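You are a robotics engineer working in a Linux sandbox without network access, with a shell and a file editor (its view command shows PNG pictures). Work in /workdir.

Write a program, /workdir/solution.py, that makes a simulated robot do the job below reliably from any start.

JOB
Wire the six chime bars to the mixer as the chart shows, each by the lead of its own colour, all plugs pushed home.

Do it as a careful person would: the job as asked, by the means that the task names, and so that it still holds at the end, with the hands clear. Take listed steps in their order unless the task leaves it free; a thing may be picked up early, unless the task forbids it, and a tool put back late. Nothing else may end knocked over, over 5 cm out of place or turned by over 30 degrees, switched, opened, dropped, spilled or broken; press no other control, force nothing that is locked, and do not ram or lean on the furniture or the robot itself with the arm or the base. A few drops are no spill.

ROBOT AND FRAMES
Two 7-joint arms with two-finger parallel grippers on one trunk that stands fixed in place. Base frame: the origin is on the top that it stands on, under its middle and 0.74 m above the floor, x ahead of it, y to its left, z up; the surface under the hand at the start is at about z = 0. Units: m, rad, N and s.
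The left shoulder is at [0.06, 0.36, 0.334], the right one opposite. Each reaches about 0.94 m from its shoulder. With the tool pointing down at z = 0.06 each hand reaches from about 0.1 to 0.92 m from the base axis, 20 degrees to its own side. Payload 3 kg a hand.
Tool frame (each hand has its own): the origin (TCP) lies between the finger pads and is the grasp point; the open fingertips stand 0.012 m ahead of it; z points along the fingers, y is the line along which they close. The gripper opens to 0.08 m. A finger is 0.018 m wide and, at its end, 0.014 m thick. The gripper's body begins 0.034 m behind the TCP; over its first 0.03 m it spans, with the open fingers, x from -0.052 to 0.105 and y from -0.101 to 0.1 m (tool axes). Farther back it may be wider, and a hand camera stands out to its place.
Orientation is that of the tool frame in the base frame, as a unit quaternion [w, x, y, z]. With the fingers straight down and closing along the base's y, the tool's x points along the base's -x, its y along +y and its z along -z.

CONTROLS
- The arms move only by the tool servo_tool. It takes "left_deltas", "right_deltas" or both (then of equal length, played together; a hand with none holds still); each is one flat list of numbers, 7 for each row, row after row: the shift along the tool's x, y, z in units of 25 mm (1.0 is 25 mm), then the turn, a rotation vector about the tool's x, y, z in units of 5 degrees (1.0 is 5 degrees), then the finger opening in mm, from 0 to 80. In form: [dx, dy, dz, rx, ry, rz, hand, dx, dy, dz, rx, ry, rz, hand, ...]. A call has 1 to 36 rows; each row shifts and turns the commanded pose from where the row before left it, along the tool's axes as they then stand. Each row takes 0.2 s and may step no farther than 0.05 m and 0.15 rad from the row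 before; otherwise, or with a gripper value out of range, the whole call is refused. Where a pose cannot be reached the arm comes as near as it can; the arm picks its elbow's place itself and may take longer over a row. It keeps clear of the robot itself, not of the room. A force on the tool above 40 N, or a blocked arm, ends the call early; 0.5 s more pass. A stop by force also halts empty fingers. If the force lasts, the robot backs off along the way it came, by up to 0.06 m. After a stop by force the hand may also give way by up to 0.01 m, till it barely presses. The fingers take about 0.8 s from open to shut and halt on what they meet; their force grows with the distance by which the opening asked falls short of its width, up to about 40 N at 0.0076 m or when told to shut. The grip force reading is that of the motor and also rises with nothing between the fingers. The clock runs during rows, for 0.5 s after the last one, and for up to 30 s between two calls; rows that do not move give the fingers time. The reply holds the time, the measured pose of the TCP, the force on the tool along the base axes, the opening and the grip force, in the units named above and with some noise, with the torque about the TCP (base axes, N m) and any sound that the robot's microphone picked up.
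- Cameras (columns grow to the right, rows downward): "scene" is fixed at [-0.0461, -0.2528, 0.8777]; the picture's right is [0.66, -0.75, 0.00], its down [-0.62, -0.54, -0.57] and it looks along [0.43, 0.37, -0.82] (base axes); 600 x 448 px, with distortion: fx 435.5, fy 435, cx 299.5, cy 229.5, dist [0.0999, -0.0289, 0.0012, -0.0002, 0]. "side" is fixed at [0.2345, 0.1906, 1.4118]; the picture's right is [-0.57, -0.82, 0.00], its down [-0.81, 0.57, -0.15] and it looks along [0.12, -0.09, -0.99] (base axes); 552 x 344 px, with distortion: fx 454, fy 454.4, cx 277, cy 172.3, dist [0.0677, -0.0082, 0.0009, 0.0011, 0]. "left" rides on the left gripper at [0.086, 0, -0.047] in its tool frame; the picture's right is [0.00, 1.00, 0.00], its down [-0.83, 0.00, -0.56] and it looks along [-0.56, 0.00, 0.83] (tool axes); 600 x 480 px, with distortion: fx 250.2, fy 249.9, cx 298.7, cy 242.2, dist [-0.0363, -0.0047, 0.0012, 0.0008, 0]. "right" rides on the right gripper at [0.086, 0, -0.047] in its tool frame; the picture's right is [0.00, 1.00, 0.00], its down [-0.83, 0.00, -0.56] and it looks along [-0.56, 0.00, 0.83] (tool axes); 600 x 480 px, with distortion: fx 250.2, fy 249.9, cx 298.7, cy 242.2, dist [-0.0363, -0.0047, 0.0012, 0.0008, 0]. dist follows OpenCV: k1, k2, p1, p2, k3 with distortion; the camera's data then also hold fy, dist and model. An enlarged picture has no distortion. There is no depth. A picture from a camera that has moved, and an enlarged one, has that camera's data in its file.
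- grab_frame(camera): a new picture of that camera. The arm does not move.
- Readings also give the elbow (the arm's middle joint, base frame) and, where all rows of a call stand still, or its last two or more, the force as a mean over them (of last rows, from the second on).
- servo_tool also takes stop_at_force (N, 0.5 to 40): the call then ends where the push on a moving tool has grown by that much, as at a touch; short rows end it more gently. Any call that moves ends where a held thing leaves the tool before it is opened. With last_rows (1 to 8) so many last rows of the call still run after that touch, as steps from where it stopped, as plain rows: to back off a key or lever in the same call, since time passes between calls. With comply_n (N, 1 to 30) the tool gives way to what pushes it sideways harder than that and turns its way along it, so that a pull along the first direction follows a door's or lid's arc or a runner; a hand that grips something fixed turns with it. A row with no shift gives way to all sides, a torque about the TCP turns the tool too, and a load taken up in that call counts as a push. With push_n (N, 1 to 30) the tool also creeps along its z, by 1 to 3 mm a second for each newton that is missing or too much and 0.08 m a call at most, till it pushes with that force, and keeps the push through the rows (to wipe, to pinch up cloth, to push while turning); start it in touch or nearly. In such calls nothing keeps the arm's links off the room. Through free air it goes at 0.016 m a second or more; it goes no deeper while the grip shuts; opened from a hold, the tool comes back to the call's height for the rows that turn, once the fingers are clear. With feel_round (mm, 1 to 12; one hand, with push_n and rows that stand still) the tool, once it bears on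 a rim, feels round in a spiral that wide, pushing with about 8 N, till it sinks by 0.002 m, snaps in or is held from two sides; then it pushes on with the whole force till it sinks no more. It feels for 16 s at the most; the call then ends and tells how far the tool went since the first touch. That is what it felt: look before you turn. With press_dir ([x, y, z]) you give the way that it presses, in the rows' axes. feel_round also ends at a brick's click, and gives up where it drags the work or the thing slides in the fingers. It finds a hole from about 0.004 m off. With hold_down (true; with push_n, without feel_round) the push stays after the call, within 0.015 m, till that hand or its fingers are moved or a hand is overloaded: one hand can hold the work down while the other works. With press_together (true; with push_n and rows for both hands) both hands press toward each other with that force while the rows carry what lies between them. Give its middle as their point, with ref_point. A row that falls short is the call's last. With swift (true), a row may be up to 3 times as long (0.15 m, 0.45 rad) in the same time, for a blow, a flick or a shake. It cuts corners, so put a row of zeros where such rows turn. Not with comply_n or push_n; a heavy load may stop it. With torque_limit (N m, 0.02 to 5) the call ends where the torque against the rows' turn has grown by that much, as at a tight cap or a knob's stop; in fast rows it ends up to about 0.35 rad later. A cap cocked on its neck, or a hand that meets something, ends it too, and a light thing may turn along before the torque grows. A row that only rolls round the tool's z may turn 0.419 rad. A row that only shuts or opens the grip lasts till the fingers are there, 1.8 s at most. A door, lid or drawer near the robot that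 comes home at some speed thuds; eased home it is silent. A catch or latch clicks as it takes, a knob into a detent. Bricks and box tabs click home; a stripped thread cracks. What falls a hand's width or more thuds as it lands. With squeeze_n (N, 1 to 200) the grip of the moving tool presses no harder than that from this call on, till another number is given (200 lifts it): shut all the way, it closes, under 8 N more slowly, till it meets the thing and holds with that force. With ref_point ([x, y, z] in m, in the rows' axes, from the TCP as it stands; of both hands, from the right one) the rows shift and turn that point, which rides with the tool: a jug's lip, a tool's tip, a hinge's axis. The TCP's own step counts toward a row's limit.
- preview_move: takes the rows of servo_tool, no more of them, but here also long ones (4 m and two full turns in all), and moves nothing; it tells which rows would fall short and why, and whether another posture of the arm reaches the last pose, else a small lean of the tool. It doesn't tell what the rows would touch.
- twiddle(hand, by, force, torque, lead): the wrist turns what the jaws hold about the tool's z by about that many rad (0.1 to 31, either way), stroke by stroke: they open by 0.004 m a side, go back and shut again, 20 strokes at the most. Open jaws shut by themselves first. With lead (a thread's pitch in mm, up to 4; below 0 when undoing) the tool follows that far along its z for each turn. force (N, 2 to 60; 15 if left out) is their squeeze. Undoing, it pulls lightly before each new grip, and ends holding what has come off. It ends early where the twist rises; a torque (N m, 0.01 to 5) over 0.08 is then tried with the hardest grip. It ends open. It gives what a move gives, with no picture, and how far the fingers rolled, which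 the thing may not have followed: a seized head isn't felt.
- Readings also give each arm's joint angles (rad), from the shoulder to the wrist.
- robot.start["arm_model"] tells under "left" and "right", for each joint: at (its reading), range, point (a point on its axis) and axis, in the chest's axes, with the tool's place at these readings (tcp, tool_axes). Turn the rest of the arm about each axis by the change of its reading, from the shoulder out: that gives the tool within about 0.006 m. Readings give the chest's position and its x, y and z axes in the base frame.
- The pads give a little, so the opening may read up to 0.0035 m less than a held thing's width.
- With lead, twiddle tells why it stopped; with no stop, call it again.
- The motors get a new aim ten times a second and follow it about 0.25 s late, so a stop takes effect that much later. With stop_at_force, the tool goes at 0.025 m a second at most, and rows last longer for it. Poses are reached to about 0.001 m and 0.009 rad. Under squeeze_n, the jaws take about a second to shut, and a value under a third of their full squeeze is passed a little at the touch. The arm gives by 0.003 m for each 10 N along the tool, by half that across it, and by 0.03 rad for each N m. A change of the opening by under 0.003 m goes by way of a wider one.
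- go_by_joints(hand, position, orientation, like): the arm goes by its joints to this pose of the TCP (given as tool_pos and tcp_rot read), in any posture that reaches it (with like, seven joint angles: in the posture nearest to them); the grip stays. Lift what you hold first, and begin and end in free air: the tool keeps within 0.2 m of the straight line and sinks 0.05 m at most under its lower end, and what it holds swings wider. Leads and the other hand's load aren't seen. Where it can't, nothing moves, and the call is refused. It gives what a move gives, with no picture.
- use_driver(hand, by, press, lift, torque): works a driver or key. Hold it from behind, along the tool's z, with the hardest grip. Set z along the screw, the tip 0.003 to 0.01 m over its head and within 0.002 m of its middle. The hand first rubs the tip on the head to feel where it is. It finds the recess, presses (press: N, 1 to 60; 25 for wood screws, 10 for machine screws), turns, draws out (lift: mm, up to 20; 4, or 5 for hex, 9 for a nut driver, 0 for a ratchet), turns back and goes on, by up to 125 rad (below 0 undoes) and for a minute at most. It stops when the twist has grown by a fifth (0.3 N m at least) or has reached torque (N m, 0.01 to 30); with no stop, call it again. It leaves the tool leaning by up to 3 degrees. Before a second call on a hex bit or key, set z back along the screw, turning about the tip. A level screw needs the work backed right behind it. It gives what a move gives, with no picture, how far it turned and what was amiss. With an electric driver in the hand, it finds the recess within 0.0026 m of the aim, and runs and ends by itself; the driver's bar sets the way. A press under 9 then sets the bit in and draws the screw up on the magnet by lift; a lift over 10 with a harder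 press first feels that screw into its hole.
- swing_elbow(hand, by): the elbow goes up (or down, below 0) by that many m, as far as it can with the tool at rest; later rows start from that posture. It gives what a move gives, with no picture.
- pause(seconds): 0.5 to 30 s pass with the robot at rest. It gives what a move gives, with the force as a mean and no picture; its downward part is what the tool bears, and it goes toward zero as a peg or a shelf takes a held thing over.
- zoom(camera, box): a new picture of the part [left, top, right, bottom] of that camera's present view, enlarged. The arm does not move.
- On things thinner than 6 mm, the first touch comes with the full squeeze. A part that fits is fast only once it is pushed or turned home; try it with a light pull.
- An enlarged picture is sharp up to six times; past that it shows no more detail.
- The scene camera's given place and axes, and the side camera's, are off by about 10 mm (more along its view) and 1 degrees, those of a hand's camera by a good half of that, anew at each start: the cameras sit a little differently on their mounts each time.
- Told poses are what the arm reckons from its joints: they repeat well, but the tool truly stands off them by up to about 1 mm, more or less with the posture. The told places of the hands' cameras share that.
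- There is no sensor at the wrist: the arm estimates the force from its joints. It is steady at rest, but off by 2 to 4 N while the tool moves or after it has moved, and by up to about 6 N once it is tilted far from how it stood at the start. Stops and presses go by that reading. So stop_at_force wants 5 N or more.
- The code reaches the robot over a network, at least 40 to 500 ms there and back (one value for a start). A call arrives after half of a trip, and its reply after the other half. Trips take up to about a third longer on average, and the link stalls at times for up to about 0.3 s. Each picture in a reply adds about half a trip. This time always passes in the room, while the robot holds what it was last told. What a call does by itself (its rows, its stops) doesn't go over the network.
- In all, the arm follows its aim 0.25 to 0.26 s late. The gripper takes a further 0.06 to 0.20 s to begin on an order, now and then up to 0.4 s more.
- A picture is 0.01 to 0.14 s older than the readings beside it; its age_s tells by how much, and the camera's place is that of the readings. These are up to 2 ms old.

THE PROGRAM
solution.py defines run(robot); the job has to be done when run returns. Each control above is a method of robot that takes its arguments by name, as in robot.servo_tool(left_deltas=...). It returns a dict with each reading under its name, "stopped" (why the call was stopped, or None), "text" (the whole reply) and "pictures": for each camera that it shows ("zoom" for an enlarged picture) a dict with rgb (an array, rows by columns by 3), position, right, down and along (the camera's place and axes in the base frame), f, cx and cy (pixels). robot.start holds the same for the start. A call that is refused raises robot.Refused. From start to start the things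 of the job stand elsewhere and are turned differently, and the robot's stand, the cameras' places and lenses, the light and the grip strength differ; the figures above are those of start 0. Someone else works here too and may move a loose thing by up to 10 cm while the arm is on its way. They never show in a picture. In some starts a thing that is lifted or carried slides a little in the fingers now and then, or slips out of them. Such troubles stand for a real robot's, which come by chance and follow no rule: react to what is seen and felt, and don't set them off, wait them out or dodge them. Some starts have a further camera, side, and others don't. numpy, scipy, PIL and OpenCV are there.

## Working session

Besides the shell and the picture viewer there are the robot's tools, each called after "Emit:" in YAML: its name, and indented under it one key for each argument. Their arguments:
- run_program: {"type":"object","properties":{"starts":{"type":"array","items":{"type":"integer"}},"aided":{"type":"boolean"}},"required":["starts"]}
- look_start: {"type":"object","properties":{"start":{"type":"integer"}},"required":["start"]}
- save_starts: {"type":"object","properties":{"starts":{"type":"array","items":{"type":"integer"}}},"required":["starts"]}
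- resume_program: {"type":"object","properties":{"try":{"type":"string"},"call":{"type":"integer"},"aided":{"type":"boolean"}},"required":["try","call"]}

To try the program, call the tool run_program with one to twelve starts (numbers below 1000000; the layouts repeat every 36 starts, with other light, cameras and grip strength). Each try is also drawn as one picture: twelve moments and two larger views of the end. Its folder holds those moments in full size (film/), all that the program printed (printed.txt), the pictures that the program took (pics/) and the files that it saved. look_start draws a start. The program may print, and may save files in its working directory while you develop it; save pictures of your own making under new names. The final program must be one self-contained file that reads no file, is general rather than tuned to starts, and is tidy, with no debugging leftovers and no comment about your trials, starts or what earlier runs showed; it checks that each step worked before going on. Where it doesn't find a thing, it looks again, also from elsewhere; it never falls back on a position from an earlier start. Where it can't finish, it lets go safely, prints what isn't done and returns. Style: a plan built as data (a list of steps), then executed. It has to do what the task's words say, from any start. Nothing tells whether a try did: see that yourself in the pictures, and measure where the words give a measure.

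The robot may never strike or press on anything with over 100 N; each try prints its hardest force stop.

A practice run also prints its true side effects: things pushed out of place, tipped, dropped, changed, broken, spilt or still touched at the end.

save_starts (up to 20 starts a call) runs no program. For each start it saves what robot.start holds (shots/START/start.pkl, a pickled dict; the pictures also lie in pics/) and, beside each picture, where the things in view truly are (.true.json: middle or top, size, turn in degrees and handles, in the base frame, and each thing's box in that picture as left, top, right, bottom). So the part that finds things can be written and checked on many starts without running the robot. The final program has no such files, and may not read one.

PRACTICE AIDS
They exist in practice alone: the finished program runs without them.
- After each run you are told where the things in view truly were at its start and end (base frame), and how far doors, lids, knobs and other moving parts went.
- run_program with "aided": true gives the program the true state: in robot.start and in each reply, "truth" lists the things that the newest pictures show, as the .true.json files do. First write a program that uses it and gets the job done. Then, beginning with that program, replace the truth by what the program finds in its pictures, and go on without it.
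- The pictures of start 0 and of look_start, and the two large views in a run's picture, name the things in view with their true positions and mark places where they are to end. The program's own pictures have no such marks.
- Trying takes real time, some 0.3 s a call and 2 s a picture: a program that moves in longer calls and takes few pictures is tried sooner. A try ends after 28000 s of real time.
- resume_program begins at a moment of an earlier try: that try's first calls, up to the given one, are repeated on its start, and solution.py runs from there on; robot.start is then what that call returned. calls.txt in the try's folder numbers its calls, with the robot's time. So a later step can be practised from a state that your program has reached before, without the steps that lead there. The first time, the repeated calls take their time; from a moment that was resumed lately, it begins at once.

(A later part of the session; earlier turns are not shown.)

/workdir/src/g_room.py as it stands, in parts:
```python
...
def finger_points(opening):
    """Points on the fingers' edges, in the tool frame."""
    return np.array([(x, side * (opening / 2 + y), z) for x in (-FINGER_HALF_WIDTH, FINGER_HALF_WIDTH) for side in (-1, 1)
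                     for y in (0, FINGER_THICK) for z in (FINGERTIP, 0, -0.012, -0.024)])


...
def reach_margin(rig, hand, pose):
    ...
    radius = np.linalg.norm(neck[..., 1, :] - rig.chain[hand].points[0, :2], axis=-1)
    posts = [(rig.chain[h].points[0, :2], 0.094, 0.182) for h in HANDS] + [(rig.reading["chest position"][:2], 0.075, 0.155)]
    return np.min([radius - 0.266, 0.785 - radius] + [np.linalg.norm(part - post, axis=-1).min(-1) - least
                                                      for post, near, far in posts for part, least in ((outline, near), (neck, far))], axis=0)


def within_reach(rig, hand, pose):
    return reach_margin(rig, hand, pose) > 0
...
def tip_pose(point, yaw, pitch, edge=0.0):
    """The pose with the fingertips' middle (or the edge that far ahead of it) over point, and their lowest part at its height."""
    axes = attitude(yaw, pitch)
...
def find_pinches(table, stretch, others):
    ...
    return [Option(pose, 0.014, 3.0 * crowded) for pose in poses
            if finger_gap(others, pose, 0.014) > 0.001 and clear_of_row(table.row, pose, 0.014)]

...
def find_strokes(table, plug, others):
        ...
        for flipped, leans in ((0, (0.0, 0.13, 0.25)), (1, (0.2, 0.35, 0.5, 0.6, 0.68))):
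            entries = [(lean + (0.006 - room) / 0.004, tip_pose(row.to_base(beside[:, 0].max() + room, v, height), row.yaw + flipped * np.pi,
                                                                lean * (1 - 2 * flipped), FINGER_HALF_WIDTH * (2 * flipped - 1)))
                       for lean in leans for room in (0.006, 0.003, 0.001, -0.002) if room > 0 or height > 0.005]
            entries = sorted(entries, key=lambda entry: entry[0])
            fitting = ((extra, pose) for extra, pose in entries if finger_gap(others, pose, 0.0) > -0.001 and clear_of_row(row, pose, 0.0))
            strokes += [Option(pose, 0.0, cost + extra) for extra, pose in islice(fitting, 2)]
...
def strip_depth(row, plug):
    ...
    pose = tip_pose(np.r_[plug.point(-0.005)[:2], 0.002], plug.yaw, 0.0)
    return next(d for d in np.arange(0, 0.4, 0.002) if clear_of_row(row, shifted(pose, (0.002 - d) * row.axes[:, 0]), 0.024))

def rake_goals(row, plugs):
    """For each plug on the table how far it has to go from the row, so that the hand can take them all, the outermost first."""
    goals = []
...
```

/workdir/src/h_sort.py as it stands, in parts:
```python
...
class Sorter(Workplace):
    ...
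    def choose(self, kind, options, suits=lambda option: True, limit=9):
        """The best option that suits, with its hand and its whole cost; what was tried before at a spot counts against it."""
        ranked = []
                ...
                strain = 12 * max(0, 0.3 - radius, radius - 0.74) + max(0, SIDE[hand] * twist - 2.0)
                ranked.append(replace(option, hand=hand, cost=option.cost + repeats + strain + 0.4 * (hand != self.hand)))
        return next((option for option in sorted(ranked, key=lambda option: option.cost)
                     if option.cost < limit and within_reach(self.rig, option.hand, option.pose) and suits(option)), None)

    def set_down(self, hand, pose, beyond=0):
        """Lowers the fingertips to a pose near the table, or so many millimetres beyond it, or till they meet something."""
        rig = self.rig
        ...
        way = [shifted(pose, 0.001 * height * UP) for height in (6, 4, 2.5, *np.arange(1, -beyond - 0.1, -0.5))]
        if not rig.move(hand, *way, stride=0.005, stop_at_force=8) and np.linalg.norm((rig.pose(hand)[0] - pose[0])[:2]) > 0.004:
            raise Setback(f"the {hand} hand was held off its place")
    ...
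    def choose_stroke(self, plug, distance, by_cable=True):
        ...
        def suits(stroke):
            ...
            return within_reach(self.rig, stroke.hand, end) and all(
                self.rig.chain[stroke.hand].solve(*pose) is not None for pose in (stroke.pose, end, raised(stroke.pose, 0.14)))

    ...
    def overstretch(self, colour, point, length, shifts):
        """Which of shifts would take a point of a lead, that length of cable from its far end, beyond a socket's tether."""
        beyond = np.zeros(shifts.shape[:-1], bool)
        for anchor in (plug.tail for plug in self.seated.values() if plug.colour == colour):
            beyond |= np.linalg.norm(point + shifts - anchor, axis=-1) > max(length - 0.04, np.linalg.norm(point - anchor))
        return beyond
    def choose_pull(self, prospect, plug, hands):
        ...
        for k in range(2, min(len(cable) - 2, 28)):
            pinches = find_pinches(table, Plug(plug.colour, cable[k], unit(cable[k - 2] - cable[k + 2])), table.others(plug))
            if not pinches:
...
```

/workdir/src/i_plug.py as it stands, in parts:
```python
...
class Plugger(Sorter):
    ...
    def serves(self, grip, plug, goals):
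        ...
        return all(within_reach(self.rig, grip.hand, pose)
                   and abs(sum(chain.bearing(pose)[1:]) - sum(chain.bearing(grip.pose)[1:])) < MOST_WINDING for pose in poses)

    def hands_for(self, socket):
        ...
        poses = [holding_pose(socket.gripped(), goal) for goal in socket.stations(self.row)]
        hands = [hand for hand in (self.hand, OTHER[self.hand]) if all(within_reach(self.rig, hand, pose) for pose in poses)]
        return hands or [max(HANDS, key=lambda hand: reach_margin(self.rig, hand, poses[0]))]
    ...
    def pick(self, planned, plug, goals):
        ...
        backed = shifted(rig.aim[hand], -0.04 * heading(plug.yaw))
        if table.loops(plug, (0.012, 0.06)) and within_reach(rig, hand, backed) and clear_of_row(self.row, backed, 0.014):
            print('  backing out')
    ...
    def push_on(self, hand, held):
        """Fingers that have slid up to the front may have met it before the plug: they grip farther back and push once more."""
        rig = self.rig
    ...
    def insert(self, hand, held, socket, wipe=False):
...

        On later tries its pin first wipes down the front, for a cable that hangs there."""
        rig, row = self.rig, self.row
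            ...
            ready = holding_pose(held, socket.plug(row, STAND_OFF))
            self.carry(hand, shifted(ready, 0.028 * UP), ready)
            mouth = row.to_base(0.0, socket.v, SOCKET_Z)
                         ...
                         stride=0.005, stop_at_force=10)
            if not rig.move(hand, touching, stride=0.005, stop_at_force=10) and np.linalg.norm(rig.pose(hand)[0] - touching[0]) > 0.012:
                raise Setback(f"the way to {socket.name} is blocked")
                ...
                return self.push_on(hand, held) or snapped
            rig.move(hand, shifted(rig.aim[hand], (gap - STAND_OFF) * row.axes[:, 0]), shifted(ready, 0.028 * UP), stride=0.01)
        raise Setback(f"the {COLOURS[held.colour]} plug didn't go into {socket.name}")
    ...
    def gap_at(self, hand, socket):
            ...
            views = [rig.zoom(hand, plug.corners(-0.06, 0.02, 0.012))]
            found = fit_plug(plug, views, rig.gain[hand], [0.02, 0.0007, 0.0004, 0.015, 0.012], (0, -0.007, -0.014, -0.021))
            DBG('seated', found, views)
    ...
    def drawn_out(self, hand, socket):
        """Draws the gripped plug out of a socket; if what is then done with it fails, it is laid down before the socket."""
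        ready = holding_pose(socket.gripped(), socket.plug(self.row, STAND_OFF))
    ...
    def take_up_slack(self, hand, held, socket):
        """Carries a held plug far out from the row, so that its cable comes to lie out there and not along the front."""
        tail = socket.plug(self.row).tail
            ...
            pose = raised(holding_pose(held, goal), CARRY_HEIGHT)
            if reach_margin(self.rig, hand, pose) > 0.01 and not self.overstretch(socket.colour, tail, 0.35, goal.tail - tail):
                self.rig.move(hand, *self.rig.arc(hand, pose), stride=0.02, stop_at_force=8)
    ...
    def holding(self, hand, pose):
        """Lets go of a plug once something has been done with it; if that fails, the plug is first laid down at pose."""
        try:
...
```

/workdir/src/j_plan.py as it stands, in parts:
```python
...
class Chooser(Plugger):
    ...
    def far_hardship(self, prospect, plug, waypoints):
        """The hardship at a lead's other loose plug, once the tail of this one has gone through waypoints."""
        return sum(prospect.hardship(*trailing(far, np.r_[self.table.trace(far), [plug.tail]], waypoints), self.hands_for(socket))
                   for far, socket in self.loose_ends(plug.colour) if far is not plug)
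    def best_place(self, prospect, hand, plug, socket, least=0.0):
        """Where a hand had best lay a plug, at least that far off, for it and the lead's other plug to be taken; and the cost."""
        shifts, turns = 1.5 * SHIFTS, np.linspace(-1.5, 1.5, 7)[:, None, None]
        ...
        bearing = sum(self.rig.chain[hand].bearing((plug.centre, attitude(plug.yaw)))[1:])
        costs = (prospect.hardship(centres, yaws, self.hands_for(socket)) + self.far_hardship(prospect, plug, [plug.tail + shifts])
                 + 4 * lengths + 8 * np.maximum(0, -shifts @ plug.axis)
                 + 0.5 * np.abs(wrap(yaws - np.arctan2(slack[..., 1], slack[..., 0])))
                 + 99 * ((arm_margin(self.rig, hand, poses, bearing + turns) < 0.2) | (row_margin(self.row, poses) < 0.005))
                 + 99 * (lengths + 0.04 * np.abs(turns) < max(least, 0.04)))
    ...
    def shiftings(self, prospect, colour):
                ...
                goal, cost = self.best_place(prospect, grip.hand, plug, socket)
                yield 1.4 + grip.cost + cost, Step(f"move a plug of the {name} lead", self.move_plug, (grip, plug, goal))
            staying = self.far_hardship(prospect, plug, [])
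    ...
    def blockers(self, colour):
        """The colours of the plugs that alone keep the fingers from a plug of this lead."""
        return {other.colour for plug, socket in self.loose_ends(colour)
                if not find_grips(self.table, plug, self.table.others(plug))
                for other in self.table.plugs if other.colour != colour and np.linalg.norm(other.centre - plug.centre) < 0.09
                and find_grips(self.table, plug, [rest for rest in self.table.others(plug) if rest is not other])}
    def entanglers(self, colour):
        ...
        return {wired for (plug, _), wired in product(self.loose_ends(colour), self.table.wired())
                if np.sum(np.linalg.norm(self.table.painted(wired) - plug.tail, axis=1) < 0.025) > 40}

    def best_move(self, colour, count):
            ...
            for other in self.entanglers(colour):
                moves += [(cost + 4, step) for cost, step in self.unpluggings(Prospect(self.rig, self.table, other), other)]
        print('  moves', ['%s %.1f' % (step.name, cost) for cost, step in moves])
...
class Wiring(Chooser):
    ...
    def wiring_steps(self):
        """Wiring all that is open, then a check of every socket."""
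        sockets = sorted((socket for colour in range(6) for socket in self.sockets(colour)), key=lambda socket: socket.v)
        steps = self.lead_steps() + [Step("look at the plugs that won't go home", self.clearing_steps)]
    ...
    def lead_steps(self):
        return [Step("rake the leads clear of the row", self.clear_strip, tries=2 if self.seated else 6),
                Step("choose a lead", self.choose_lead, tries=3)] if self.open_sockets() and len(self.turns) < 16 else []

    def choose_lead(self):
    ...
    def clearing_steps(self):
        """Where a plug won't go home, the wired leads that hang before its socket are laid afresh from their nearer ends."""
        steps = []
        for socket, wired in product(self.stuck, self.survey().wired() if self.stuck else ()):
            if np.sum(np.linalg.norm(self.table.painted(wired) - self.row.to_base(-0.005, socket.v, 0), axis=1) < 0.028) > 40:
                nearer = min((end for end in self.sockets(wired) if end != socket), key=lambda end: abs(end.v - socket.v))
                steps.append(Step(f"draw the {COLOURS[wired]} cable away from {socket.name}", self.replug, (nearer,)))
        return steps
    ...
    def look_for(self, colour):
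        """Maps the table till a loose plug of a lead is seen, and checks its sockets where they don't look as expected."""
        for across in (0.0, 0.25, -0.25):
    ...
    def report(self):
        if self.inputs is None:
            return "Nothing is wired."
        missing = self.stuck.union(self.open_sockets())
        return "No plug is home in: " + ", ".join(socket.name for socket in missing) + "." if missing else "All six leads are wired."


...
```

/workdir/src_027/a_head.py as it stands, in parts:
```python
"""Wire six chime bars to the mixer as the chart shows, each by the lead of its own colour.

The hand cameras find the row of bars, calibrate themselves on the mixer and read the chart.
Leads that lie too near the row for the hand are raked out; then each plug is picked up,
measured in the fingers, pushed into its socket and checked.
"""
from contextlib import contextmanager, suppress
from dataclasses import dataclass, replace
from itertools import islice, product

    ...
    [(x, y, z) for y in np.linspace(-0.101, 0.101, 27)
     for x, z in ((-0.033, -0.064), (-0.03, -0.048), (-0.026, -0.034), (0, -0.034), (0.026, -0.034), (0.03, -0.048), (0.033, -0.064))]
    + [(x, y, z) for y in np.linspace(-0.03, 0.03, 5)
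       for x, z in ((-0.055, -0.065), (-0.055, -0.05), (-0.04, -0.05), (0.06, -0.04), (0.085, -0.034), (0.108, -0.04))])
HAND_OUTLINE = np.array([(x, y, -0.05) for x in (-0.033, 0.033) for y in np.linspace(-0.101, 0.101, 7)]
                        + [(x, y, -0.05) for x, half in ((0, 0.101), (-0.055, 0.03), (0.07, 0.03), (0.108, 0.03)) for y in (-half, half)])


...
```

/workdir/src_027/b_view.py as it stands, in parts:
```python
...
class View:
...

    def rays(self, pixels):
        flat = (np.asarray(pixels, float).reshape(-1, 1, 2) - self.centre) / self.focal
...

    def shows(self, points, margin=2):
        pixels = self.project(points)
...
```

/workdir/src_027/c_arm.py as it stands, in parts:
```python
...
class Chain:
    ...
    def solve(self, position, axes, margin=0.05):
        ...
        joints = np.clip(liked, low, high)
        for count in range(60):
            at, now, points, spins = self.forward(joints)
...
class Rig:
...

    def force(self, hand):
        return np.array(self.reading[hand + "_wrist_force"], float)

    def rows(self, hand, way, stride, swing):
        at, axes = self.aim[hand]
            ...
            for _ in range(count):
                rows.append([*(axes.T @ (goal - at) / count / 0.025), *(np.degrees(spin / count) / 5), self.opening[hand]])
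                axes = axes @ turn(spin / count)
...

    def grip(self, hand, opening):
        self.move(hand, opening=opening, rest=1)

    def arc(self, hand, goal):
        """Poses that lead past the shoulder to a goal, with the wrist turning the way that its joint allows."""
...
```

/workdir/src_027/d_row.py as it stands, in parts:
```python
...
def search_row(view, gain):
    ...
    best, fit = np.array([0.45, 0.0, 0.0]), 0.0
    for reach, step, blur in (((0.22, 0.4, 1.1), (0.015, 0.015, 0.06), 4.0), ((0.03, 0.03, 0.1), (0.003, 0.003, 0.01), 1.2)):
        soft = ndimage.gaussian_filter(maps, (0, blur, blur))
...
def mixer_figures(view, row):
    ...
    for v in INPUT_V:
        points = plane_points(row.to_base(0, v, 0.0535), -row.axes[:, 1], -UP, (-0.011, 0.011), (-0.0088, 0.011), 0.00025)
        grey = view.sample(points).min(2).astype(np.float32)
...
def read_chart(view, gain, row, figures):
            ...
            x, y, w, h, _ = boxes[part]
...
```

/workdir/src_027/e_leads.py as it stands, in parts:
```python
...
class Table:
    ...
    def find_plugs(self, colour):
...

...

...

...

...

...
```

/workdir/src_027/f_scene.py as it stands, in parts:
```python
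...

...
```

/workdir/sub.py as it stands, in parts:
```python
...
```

```bash
cd /workdir; rm -rf src_031; cp -r src src_031; cat > /tmp/e.py <<'EOF'
from sub import *
def br(f, head, tail, indent):
    """break a line between head and tail"""
    sub(f, head + ' ' + tail, head + '\n' + ' ' * indent + tail)
f='a_head.py'
s=open('src/'+f).read()
i=s.index('from contextlib')
open('src/'+f,'w').write('''"""Wire six chime bars to the mixer as the chart shows, each by the lead of its own colour.

The hand cameras find the row of bars, calibrate themselves on the mixer and read the chart.
Leads that lie too near the row for the hand are raked out. Then, lead by lead, the table is mapped
and the cheapest next move is added to the plan: to plug an end in, or first to bring it within reach.
Each plug is measured in the fingers, pushed in till it snaps home and checked with the camera;
at the end all twelve are checked once more.
"""
'''+s[i:])
br(f,"(0, -0.034), (0.026, -0.034),","(0.03, -0.048), (0.033, -0.064))]",18)
sub(f,"""HAND_OUTLINE = np.array([(x, y, -0.05) for x in (-0.033, 0.033) for y in np.linspace(-0.101, 0.101, 7)]
                        + [(x""","""HAND_OUTLINE = np.array(
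    [(x, y, -0.05) for x in (-0.033, 0.033) for y in np.linspace(-0.101, 0.101, 7)]
    + [(x""")
br('c_arm.py',"*(np.degrees(spin / count) / 5),","self.opening[hand]])",29)
f='d_row.py'
br(f,"(0.015, 0.015, 0.06), 4.0),","((0.03, 0.03, 0.1)",30)
br(f,"-row.axes[:, 1], -UP,","(-0.011, 0.011), (-0.0088",30)
sub(f,"if 22 < h < 80 and w < 3 * h and edge - 3 <= x < edge + (260 if last is None else 45) and abs(y + h / 2 - level) < h / 3:",
"if (22 < h < 80 and w < 3 * h and edge - 3 <= x < edge + (260 if last is None else 45)\n                    and abs(y + h / 2 - level) < h / 3):")
f='e_leads.py'
br(f,"view.sample(points, lead_labels(view, gain, row, self.seated),","cv2.INTER_NEAREST)[fresh]",45)
br(f,"beside, cv2.TM_CCORR)","for body, beside in self.TEMPLATES])",31)
br(f,"return [p for n, p in enumerate(plugs)","if all(",16)
br(f,"plane_points(plug.centre, plug.axis, np.cross(UP, plug.axis),","(-0.014, -0.005)",30)
br(f,"self.row, []), cv2.INTER_NEAREST)","for view in self.views]",18)
br(f,"marks += [(end, radius, angle, np.sign(end), 1)","for angle in arc",18)
br(f,"CABLE_RADIUS, angle, 1, 1)","for angle in np.linspace(-1.0",18)
sub(f,"    return np.dstack([np.sqrt(image), near * vivid * np.clip(hsv[..., 1] * hsv[..., 2] / 0.04 - 1, 0, 1)]).astype(np.float32)",
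"    paint = near * vivid * np.clip(hsv[..., 1] * hsv[..., 2] / 0.04 - 1, 0, 1)\n    return np.dstack([np.sqrt(image), paint]).astype(np.float32)")
sub(f,"The plug's edge points that the picture shows within reach, their pixels and normals, and how many were sought.","The plug's edge points that are seen within reach, their pixels and normals, and how many were sought.")
sub(f,"""np.concatenate([np.sum((view.project((points - centre) @ spin @ new_spin.T + new_centre) - pixels) * normals, 1)
                                       for view""","""np.concatenate([
                    np.sum((view.project((points - centre) @ spin @ new_spin.T + new_centre) - pixels) * normals, 1)
                    for view""")
br(f,"return Plug(prior.colour, centre, spin @ prior.axis,","float(np.sum(",20)
f='f_scene.py'
br(f,"(0, 0.4, -0.4, 0.8, -0.8)),","key=lambda joints",19)
sub(f,"if joints is not None and self.swing_to(hand, joints) and np.allclose(easy[0], pose[0]) and np.allclose(easy[1], pose[1]):",
"if (joints is not None and self.swing_to(hand, joints)\n                and np.allclose(easy[0], pose[0]) and np.allclose(easy[1], pose[1])):")
br(f,"(0.23, 0, 36),","(0.28, -0.3, 42)",41)
sub(f,"""        views = [self.rig.zoom(hand, row.to_base(*np.meshgrid([-0.37, 0.115], [across - 0.02 * side, across + 0.46 * side], [0])))
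                 for side in (1, -1)]
""","""        halves = [np.meshgrid([-0.37, 0.115], [across - 0.02 * side, across + 0.46 * side], [0]) for side in (1, -1)]
        views = [self.rig.zoom(hand, row.to_base(*half)) for half in halves]
""")
f='g_room.py'
sub(f,"""for x in (-FINGER_HALF_WIDTH, FINGER_HALF_WIDTH) for side in (-1, 1)
                     for y in""","""for x in (-FINGER_HALF_WIDTH, FINGER_HALF_WIDTH)
                     for side in (-1, 1) for y in""")
sub(f,"""    posts = [(rig.chain[h].points[0, :2], 0.094, 0.182) for h in HANDS] + [(rig.reading["chest position"][:2], 0.075, 0.155)]
    return np.min([radius - 0.266, 0.785 - radius] + [np.linalg.norm(part - post, axis=-1).min(-1) - least
                                                      for post, near, far in posts for part, least in ((outline, near), (neck, far))], axis=0)
""","""    posts = [(rig.chain[h].points[0, :2], 0.094, 0.182) for h in HANDS]
    posts.append((rig.reading["chest position"][:2], 0.075, 0.155))
    gaps = [np.linalg.norm(part - post, axis=-1).min(-1) - least
            for post, near, far in posts for part, least in ((outline, near), (neck, far))]
    return np.min([radius - 0.266, 0.785 - radius] + gaps, axis=0)
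""")
sub(f,"The pose with the fingertips' middle (or the edge that far ahead of it) over point, and their lowest part at its height.","The pose with the fingertips' middle (or the edge that far ahead of it) over point, and down at its height.")
sub(f,"""            entries = [(lean + (0.006 - room) / 0.004, tip_pose(row.to_base(beside[:, 0].max() + room, v, height), row.yaw + flipped * np.pi,
                                                                lean * (1 - 2 * flipped), FINGER_HALF_WIDTH * (2 * flipped - 1)))
""","""            entries = [(lean + (0.006 - room) / 0.004,
                        tip_pose(row.to_base(beside[:, 0].max() + room, v, height), row.yaw + flipped * np.pi,
                                 lean * (1 - 2 * flipped), FINGER_HALF_WIDTH * (2 * flipped - 1)))
""")
br(f,"fitting = ((extra, pose) for extra, pose in entries","if finger_gap",23)
br(f,"return next(d for d in np.arange(0, 0.4, 0.002)","if clear_of_row",16)
sub(f,"For each plug on the table how far it has to go from the row, so that the hand can take them all, the outermost first.","How far each plug has to go from the row so that the hand can take them all, the outermost first.")
f='h_sort.py'
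sub(f,"The best option that suits, with its hand and its whole cost; what was tried before at a spot counts against it.","The best option that suits, with its hand and its whole cost; each attempt at a spot counts against it.")
sub(f,"                ranked.append(replace(option, hand=hand, cost=option.cost + repeats + strain + 0.4 * (hand != self.hand)))",
"                cost = option.cost + repeats + strain + 0.4 * (hand != self.hand)\n                ranked.append(replace(option, hand=hand, cost=cost))")
sub(f,"""        return next((option for option in sorted(ranked, key=lambda option: option.cost)
                     if option.cost < limit and within_reach""","""        return next((option for option in sorted(ranked, key=lambda option: option.cost) if option.cost < limit
                     and within_reach""")
sub(f,"Lowers the fingertips to a pose near the table, or so many millimetres beyond it, or till they meet something.","Lowers the fingertips to a pose, or so many millimetres beyond it, or till they meet something.")
sub(f,"if not rig.move(hand, *way, stride=0.005, stop_at_force=8) and np.linalg.norm((rig.pose(hand)[0] - pose[0])[:2]) > 0.004:",
"if (not rig.move(hand, *way, stride=0.005, stop_at_force=8)\n                and np.linalg.norm((rig.pose(hand)[0] - pose[0])[:2]) > 0.004):")
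br(f,"self.rig.chain[stroke.hand].solve(*pose) is not None","for pose in (stroke.pose",16)
sub(f,"Which of shifts would take a point of a lead, that length of cable from its far end, beyond a socket's tether.","Which of shifts would pull a lead taut at a point that length of cable from its plugged end.")
sub(f,"            beyond |= np.linalg.norm(point + shifts - anchor, axis=-1) > max(length - 0.04, np.linalg.norm(point - anchor))",
"            tether = max(length - 0.04, np.linalg.norm(point - anchor))\n            beyond |= np.linalg.norm(point + shifts - anchor, axis=-1) > tether")
sub(f,"            pinches = find_pinches(table, Plug(plug.colour, cable[k], unit(cable[k - 2] - cable[k + 2])), table.others(plug))",
"            stretch = Plug(plug.colour, cable[k], unit(cable[k - 2] - cable[k + 2]))\n            pinches = find_pinches(table, stretch, table.others(plug))")
f='i_plug.py'
br(f,"< MOST_WINDING","for pose in poses)",19)
br(f,"hands = [hand for hand in (self.hand, OTHER[self.hand])","if all(",17)
sub(f,"if table.loops(plug, (0.012, 0.06)) and within_reach(rig, hand, backed) and clear_of_row(self.row, backed, 0.014):",
"if (table.loops(plug, (0.012, 0.06))\n                and within_reach(rig, hand, backed) and clear_of_row(self.row, backed, 0.014)):")
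sub(f,"Fingers that have slid up to the front may have met it before the plug: they grip farther back and push once more.","Fingers that have slid up to the front may have met it first: they grip farther back and push once more.")
sub(f,"if not rig.move(hand, touching, stride=0.005, stop_at_force=10) and np.linalg.norm(rig.pose(hand)[0] - touching[0]) > 0.012:",
"if (not rig.move(hand, touching, stride=0.005, stop_at_force=10)\n                    and np.linalg.norm(rig.pose(hand)[0] - touching[0]) > 0.012):")
br(f,"shifted(ready, 0.028 * UP),","stride=0.01)",21)
br(f,"[0.02, 0.0007, 0.0004, 0.015, 0.012],","(0, -0.007, -0.014",29)
sub(f,"Draws the gripped plug out of a socket; if what is then done with it fails, it is laid down before the socket.","Draws the gripped plug out of a socket; if what follows fails, it is laid down before the socket.")
sub(f,"Carries a held plug far out from the row, so that its cable comes to lie out there and not along the front.","Carries a held plug far out from the row, so that its cable no longer lies along the front.")
sub(f,"if reach_margin(self.rig, hand, pose) > 0.01 and not self.overstretch(socket.colour, tail, 0.35, goal.tail - tail):",
"if (reach_margin(self.rig, hand, pose) > 0.01\n                    and not self.overstretch(socket.colour, tail, 0.35, goal.tail - tail)):")
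sub(f,"Lets go of a plug once something has been done with it; if that fails, the plug is first laid down at pose.","Lets go of a plug once something has been done with it; if that fails, it is first laid down at pose.")
sub(f,"On later tries its pin first wipes down the front, for a cable that hangs there.","If it doesn't go in, its pin first wipes down the front the next time, for a cable that hangs there.")
f='j_plan.py'
br(f,"[plug.tail]], waypoints),","self.hands_for(socket))",37)
sub(f,"Where a hand had best lay a plug, at least that far off, for it and the lead's other plug to be taken; and the cost.","Where a hand had best lay a plug, at least that far off, for both plugs to be taken; and the cost.")
br(f,"costs = (prospect.hardship(centres, yaws, self.hands_for(socket))","+ self.far_hardship",17)
br(f,"bearing + turns) < 0.2)","| (row_margin",25)
sub(f,"""yield 1.4 + grip.cost + cost, Step(f"move a plug of the {name} lead", self.move_plug, (grip, plug, goal))""","""yield 1.4 + grip.cost + cost, Step(f"move a {name} plug", self.move_plug, (grip, plug, goal))""".replace('move a {name}','move the {name}'))
br(f,"for other in self.table.plugs","if other.colour != colour",16)
sub(f,"                moves += [(cost + 4, step) for cost, step in self.unpluggings(Prospect(self.rig, self.table, other), other)]",
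"                undoings = self.unpluggings(Prospect(self.rig, self.table, other), other)\n                moves += [(cost + 4, step) for cost, step in undoings]")
sub(f,"sockets = sorted((socket for colour in range(6) for socket in self.sockets(colour)), key=lambda socket: socket.v)","sockets = sorted((socket for colour in range(6) for socket in self.sockets(colour)), key=lambda end: end.v)")
sub(f,"""        return [Step("rake the leads clear of the row", self.clear_strip, tries=2 if self.seated else 6),
                Step("choose a lead", self.choose_lead, tries=3)] if self.open_sockets() and len(self.turns) < 16 else []
""","""        if not self.open_sockets() or len(self.turns) >= 16:
            return []
        return [Step("rake the leads clear of the row", self.clear_strip, tries=2 if self.seated else 6),
                Step("choose a lead", self.choose_lead, tries=3)]
""")
sub(f,"Where a plug won't go home, the wired leads that hang before its socket are laid afresh from their nearer ends.","Where a plug won't go home, the wired leads that hang before its socket are laid afresh.")
sub(f,"""            if np.sum(np.linalg.norm(self.table.painted(wired) - self.row.to_base(-0.005, socket.v, 0), axis=1) < 0.028) > 40:
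                nearer = min((end for end in self.sockets(wired) if end != socket), key=lambda end: abs(end.v - socket.v))
""","""            if self.table.passes(wired, self.row.to_base(-0.005, socket.v, 0), 0.028):
                ends = [end for end in self.sockets(wired) if end != socket]
                nearer = min(ends, key=lambda end: abs(end.v - socket.v))
""")
sub(f,"if np.sum(np.linalg.norm(self.table.painted(wired) - plug.tail, axis=1) < 0.025) > 40}","if self.table.passes(wired, plug.tail, 0.025)}")
sub('e_leads.py','''    def trace(self, plug):''','''    def passes(self, colour, point, distance):
        """Whether a lead runs within that distance of a point."""
        return np.sum(np.linalg.norm(self.painted(colour) - point, axis=1) < distance) > 40

    def trace(self, plug):''')
sub(f,"Maps the table till a loose plug of a lead is seen, and checks its sockets where they don't look as expected.","Maps the table till a loose plug of a lead is seen, and checks its sockets where they look amiss.")
sub(f,"""        missing = self.stuck.union(self.open_sockets())
        return "No plug is home in: " + ", ".join(socket.name for socket in missing) + "." if missing else "All six leads are wired."
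""","""        missing = ", ".join(sorted(socket.name for socket in self.stuck.union(self.open_sockets())))
        return f"Not done: no plug is home in {missing}." if missing else "All six leads are wired."
""")
sub(f,'return "Nothing is wired."','return "Not done: nothing is wired."')
EOF
PYTHONPATH=. python3 /tmp/e.py; cat > fin.py <<'EOF'
import glob,re,ast,sys,difflib
def build(d):
    t=''.join(open(f).read() for f in sorted(glob.glob(d+'/[a-z]_*.py')))
    return ''.join(l for l in t.splitlines(True) if not re.search(r"^\s*(DBG\(|LOG\(|print\('  )|traceback",l))
def norm(t):
    m=ast.parse(t)
    for n in ast.walk(m):
        if isinstance(n,(ast.Module,ast.FunctionDef,ast.ClassDef)) and ast.get_docstring(n): n.body=n.body[1:]
    return ast.unparse(m).splitlines()
t=build('src'); open('solution.py','w').write(t)
if len(sys.argv)>1:
    print('\n'.join(l[:170] for l in difflib.unified_diff(norm(build(sys.argv[1])),norm(t),n=0,lineterm='') if not l.startswith('@@')))
for n,l in enumerate(t.split('\n'),1):
    if len(l)>120 or l!=l.rstrip(): print('LONG',n,l)
m=ast.parse(t); import collections,builtins
words=collections.Counter(re.findall(r'[A-Za-z_]\w*',t))
names={n.name for n in ast.walk(m) if isinstance(n,(ast.FunctionDef,ast.ClassDef))}|{n.id for n in ast.walk(m) if isinstance(n,ast.Name) and isinstance(n.ctx,ast.Store)}|{a.asname or a.name for n in ast.walk(m) if isinstance(n,(ast.Import,ast.ImportFrom)) for a in n.names}|{a.arg for a in ast.walk(m) if isinstance(a,ast.arg)}|{n.name for n in ast.walk(m) if isinstance(n,ast.ExceptHandler)}
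print('undefined',{n.id for n in ast.walk(m) if isinstance(n,ast.Name)}-names-set(dir(builtins)))
loads={n.id for n in ast.walk(m) if isinstance(n,ast.Name) and isinstance(n.ctx,ast.Load)}|{n.attr for n in ast.walk(m) if isinstance(n,ast.Attribute) and isinstance(n.ctx,ast.Load)}
print('unused',{k for k in names if k}-loads, {n.attr for n in ast.walk(m) if isinstance(n,ast.Attribute)}-loads)
for fn in ast.walk(m):
    if isinstance(fn,ast.FunctionDef):
        st={n.id for n in ast.walk(fn) if isinstance(n,ast.Name) and isinstance(n.ctx,ast.Store)}|{a.arg for a in fn.args.args}
        ld={n.id for n in ast.walk(fn) if isinstance(n,ast.Name) and isinstance(n.ctx,ast.Load)}
        if st-ld-{'_','self'}: print('unused local',fn.name,st-ld-{'_','self'})
print(len(t.split('\n')),'lines')
EOF
python3 fin.py src_031
```

```text
--- 
+++ 
+    def passes(self, colour, point, distance):
+        return np.sum(np.linalg.norm(self.painted(colour) - point, axis=1) < distance) > 40
+
-    return np.dstack([np.sqrt(image), near * vivid * np.clip(hsv[..., 1] * hsv[..., 2] / 0.04 - 1, 0, 1)]).astype(np.float32)
+    paint = near * vivid * np.clip(hsv[..., 1] * hsv[..., 2] / 0.04 - 1, 0, 1)
+    return np.dstack([np.sqrt(image), paint]).astype(np.float32)
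-        views = [self.rig.zoom(hand, row.to_base(*np.meshgrid([-0.37, 0.115], [across - 0.02 * side, across + 0.46 * side], [0]))) for side in (1, -1)]
+        halves = [np.meshgrid([-0.37, 0.115], [across - 0.02 * side, across + 0.46 * side], [0]) for side in (1, -1)]
+        views = [self.rig.zoom(hand, row.to_base(*half)) for half in halves]
-    posts = [(rig.chain[h].points[0, :2], 0.094, 0.182) for h in HANDS] + [(rig.reading['chest position'][:2], 0.075, 0.155)]
-    return np.min([radius - 0.266, 0.785 - radius] + [np.linalg.norm(part - post, axis=-1).min(-1) - least for post, near, far in posts for part, least in ((outline, nea
+    posts = [(rig.chain[h].points[0, :2], 0.094, 0.182) for h in HANDS]
+    posts.append((rig.reading['chest position'][:2], 0.075, 0.155))
+    gaps = [np.linalg.norm(part - post, axis=-1).min(-1) - least for post, near, far in posts for part, least in ((outline, near), (neck, far))]
+    return np.min([radius - 0.266, 0.785 - radius] + gaps, axis=0)
-                ranked.append(replace(option, hand=hand, cost=option.cost + repeats + strain + 0.4 * (hand != self.hand)))
+                cost = option.cost + repeats + strain + 0.4 * (hand != self.hand)
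+                ranked.append(replace(option, hand=hand, cost=cost))
-            beyond |= np.linalg.norm(point + shifts - anchor, axis=-1) > max(length - 0.04, np.linalg.norm(point - anchor))
+            tether = max(length - 0.04, np.linalg.norm(point - anchor))
+            beyond |= np.linalg.norm(point + shifts - anchor, axis=-1) > tether
-            pinches = find_pinches(table, Plug(plug.colour, cable[k], unit(cable[k - 2] - cable[k + 2])), table.others(plug))
+            stretch = Plug(plug.colour, cable[k], unit(cable[k - 2] - cable[k + 2]))
+            pinches = find_pinches(table, stretch, table.others(plug))
-                yield (1.4 + grip.cost + cost, Step(f'move a plug of the {name} lead', self.move_plug, (grip, plug, goal)))
+                yield (1.4 + grip.cost + cost, Step(f'move the {name} plug', self.move_plug, (grip, plug, goal)))
-        return {wired for (plug, _), wired in product(self.loose_ends(colour), self.table.wired()) if np.sum(np.linalg.norm(self.table.painted(wired) - plug.tail, axis=1
+        return {wired for (plug, _), wired in product(self.loose_ends(colour), self.table.wired()) if self.table.passes(wired, plug.tail, 0.025)}
-                moves += [(cost + 4, step) for cost, step in self.unpluggings(Prospect(self.rig, self.table, other), other)]
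+                undoings = self.unpluggings(Prospect(self.rig, self.table, other), other)
+                moves += [(cost + 4, step) for cost, step in undoings]
-        sockets = sorted((socket for colour in range(6) for socket in self.sockets(colour)), key=lambda socket: socket.v)
+        sockets = sorted((socket for colour in range(6) for socket in self.sockets(colour)), key=lambda end: end.v)
-        return [Step('rake the leads clear of the row', self.clear_strip, tries=2 if self.seated else 6), Step('choose a lead', self.choose_lead, tries=3)] if self.open_
+        if not self.open_sockets() or len(self.turns) >= 16:
+            return []
+        return [Step('rake the leads clear of the row', self.clear_strip, tries=2 if self.seated else 6), Step('choose a lead', self.choose_lead, tries=3)]
-            if np.sum(np.linalg.norm(self.table.painted(wired) - self.row.to_base(-0.005, socket.v, 0), axis=1) < 0.028) > 40:
-                nearer = min((end for end in self.sockets(wired) if end != socket), key=lambda end: abs(end.v - socket.v))
+            if self.table.passes(wired, self.row.to_base(-0.005, socket.v, 0), 0.028):
+                ends = [end for end in self.sockets(wired) if end != socket]
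+                nearer = min(ends, key=lambda end: abs(end.v - socket.v))
-            return 'Nothing is wired.'
-        missing = self.stuck.union(self.open_sockets())
-        return 'No plug is home in: ' + ', '.join((socket.name for socket in missing)) + '.' if missing else 'All six leads are wired.'
+            return 'Not done: nothing is wired.'
+        missing = ', '.join(sorted((socket.name for socket in self.stuck.union(self.open_sockets()))))
+        return f'Not done: no plug is home in {missing}.' if missing else 'All six leads are wired.'
undefined set()
unused {'run', 'on_plane', 'force', '_'} set()
unused local solve {'count'}
unused local blockers {'socket'}
1950 lines
```

```bash
cd /workdir; grep -n '\.rays(\|\.on_plane(\|rig\.grip(\|\.force(\|\.look(' src/[a-z]_*.py | cut -c1-120; cat > /tmp/e.py <<'EOF'
from sub import *
s=open('src/b_view.py').read()
i=s.index('    def rays(self, pixels):'); j=s.index('    def shows(self, points')
open('src/b_view.py','w').write(s[:i]+s[j:])
sub('c_arm.py','''    def force(self, hand):
        return np.array(self.reading[hand + "_wrist_force"], float)

''','')
sub('c_arm.py','''    def grip(self, hand, opening):
        self.move(hand, opening=opening, rest=1)

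''','')
sub('c_arm.py','for count in range(60):','for _ in range(60):')
sub('j_plan.py','return {other.colour for plug, socket in self.loose_ends(colour)','return {other.colour for plug, _ in self.loose_ends(colour)')
EOF
PYTHONPATH=. python3 /tmp/e.py; python3 fin.py; python3 -m py_compile solution.py; grep -n '#' solution.py; grep -n 'print(\|open(' solution.py; grep -nE '^[A-Z_, ]+ =' solution.py | cut -c1-60 | tr '\n' ';'
```

```text
src/b_view.py:37:        rays = self.rays(pixels)
src/f_scene.py:29:                view = rig.look(hand)
undefined set()
unused {'run', '_'} set()
1935 lines
26:# The row, in its own frame: u into the sockets, v to the left, z up from the table.
35:# A lead.
42:# The hand, in its tool frame.
62:# ---------------------------------------------------------------- geometry
126:# ---------------------------------------------------------------- pictures
222:# ---------------------------------------------------------------- arms
414:# ---------------------------------------------------------------- the row and the chart
560:# ---------------------------------------------------------------- the leads
846:# ---------------------------------------------------------------- looking round
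991:# ---------------------------------------------------------------- room for the hand
1220:# ---------------------------------------------------------------- bringing plugs within reach
1372:# ---------------------------------------------------------------- plugging in
1697:# ---------------------------------------------------------------- the plan
972:                print(setback)
1889:            print(f"The plug has come out of {socket.name}.")
1910:            print(f"{step.name}: {trouble}")
1934:    print(job.report())
19:HANDS = ("left", "right");20:OTHER, SIDE = {"left": "right", "right": "left"}, {"left";21:COLOURS = ("red", "orange", "yellow", "green", "blue", "p;22:HUES = np.array([9.0, 27.0, 50.0, 115.0, 223.0, 272.0]);23:SATURATIONS = np.array([0.48, 0.56, 0.52, 0.30, 0.28, 0.2;24:UP = np.array([0.0, 0.0, 1.0]);27:SOCKET_Z, SOCKET_RING = 0.035, 0.0042;28:INPUT_V = (2.5 - np.arange(6)) * 0.035;29:BAR_V = np.array([0.32, 0.25, 0.18, -0.18, -0.25, -0.32]);30:BAR_HALF, MIXER_HALF, ROW_HALF = 0.023, 0.1175, 0.343;31:ROW_TOP, ROW_DEPTH, MIXER_DEPTH = 0.064, 0.18, 0.097;32:WALL_U, WALL_V = 0.33, 0.85;33:LAMP_U, LAMP_RADIUS = 0.0508, 0.0037;36:BARREL_LENGTH, BARREL_RADIUS = 0.035, 0.007;37:PIN_LENGTH, RELIEF_LENGTH, RELIEF_RADIUS = 0.030, 0.009, ;38:CABLE_LENGTH, CABLE_RADIUS = 0.41, 0.0023;39:STAND_OFF = PIN_LENGTH + 0.025;40:CARRY_HEIGHT = 0.092;43:CAMERA_AT = np.array([0.086, 0.0, -0.0465]);44:CAMERA_AXES = np.array([[0.0, 1.0, 0.0], [-0.827, 0.0, -0;45:FINGERTIP, FINGER_HALF_WIDTH, FINGER_THICK = 0.012, 0.009;46:WRIST_LENGTH = 0.21;47:HAND_BODY = np.array(;53:HAND_OUTLINE = np.array(;632:    STEP = 0.001;633:    ANGLES = np.radians(np.arange(0, 180, 5));634:    TEMPLATES = [barrel_template(angle) for angle in ANG;993:ROW_BOXES = np.array([[(0, -MIXER_HALF, -1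), (MIXER_DEPT;995:MOST_WINDING = 3.6;1222:SHIFTS = np.arange(0.01, 0.25, 0.01)[:, None, None] * h;
```

```bash
cd /workdir; sed -i 's/                print(setback)/                print(f"Looking again, as {setback}.")/' src/f_scene.py; python3 fin.py; python3 -m py_compile solution.py; cp solution.py final_032.py; md5sum solution.py
```

```text
undefined set()
unused {'run', '_'} set()
1935 lines
1862916c3ef5948caa5d242573b6547d  solution.py
```

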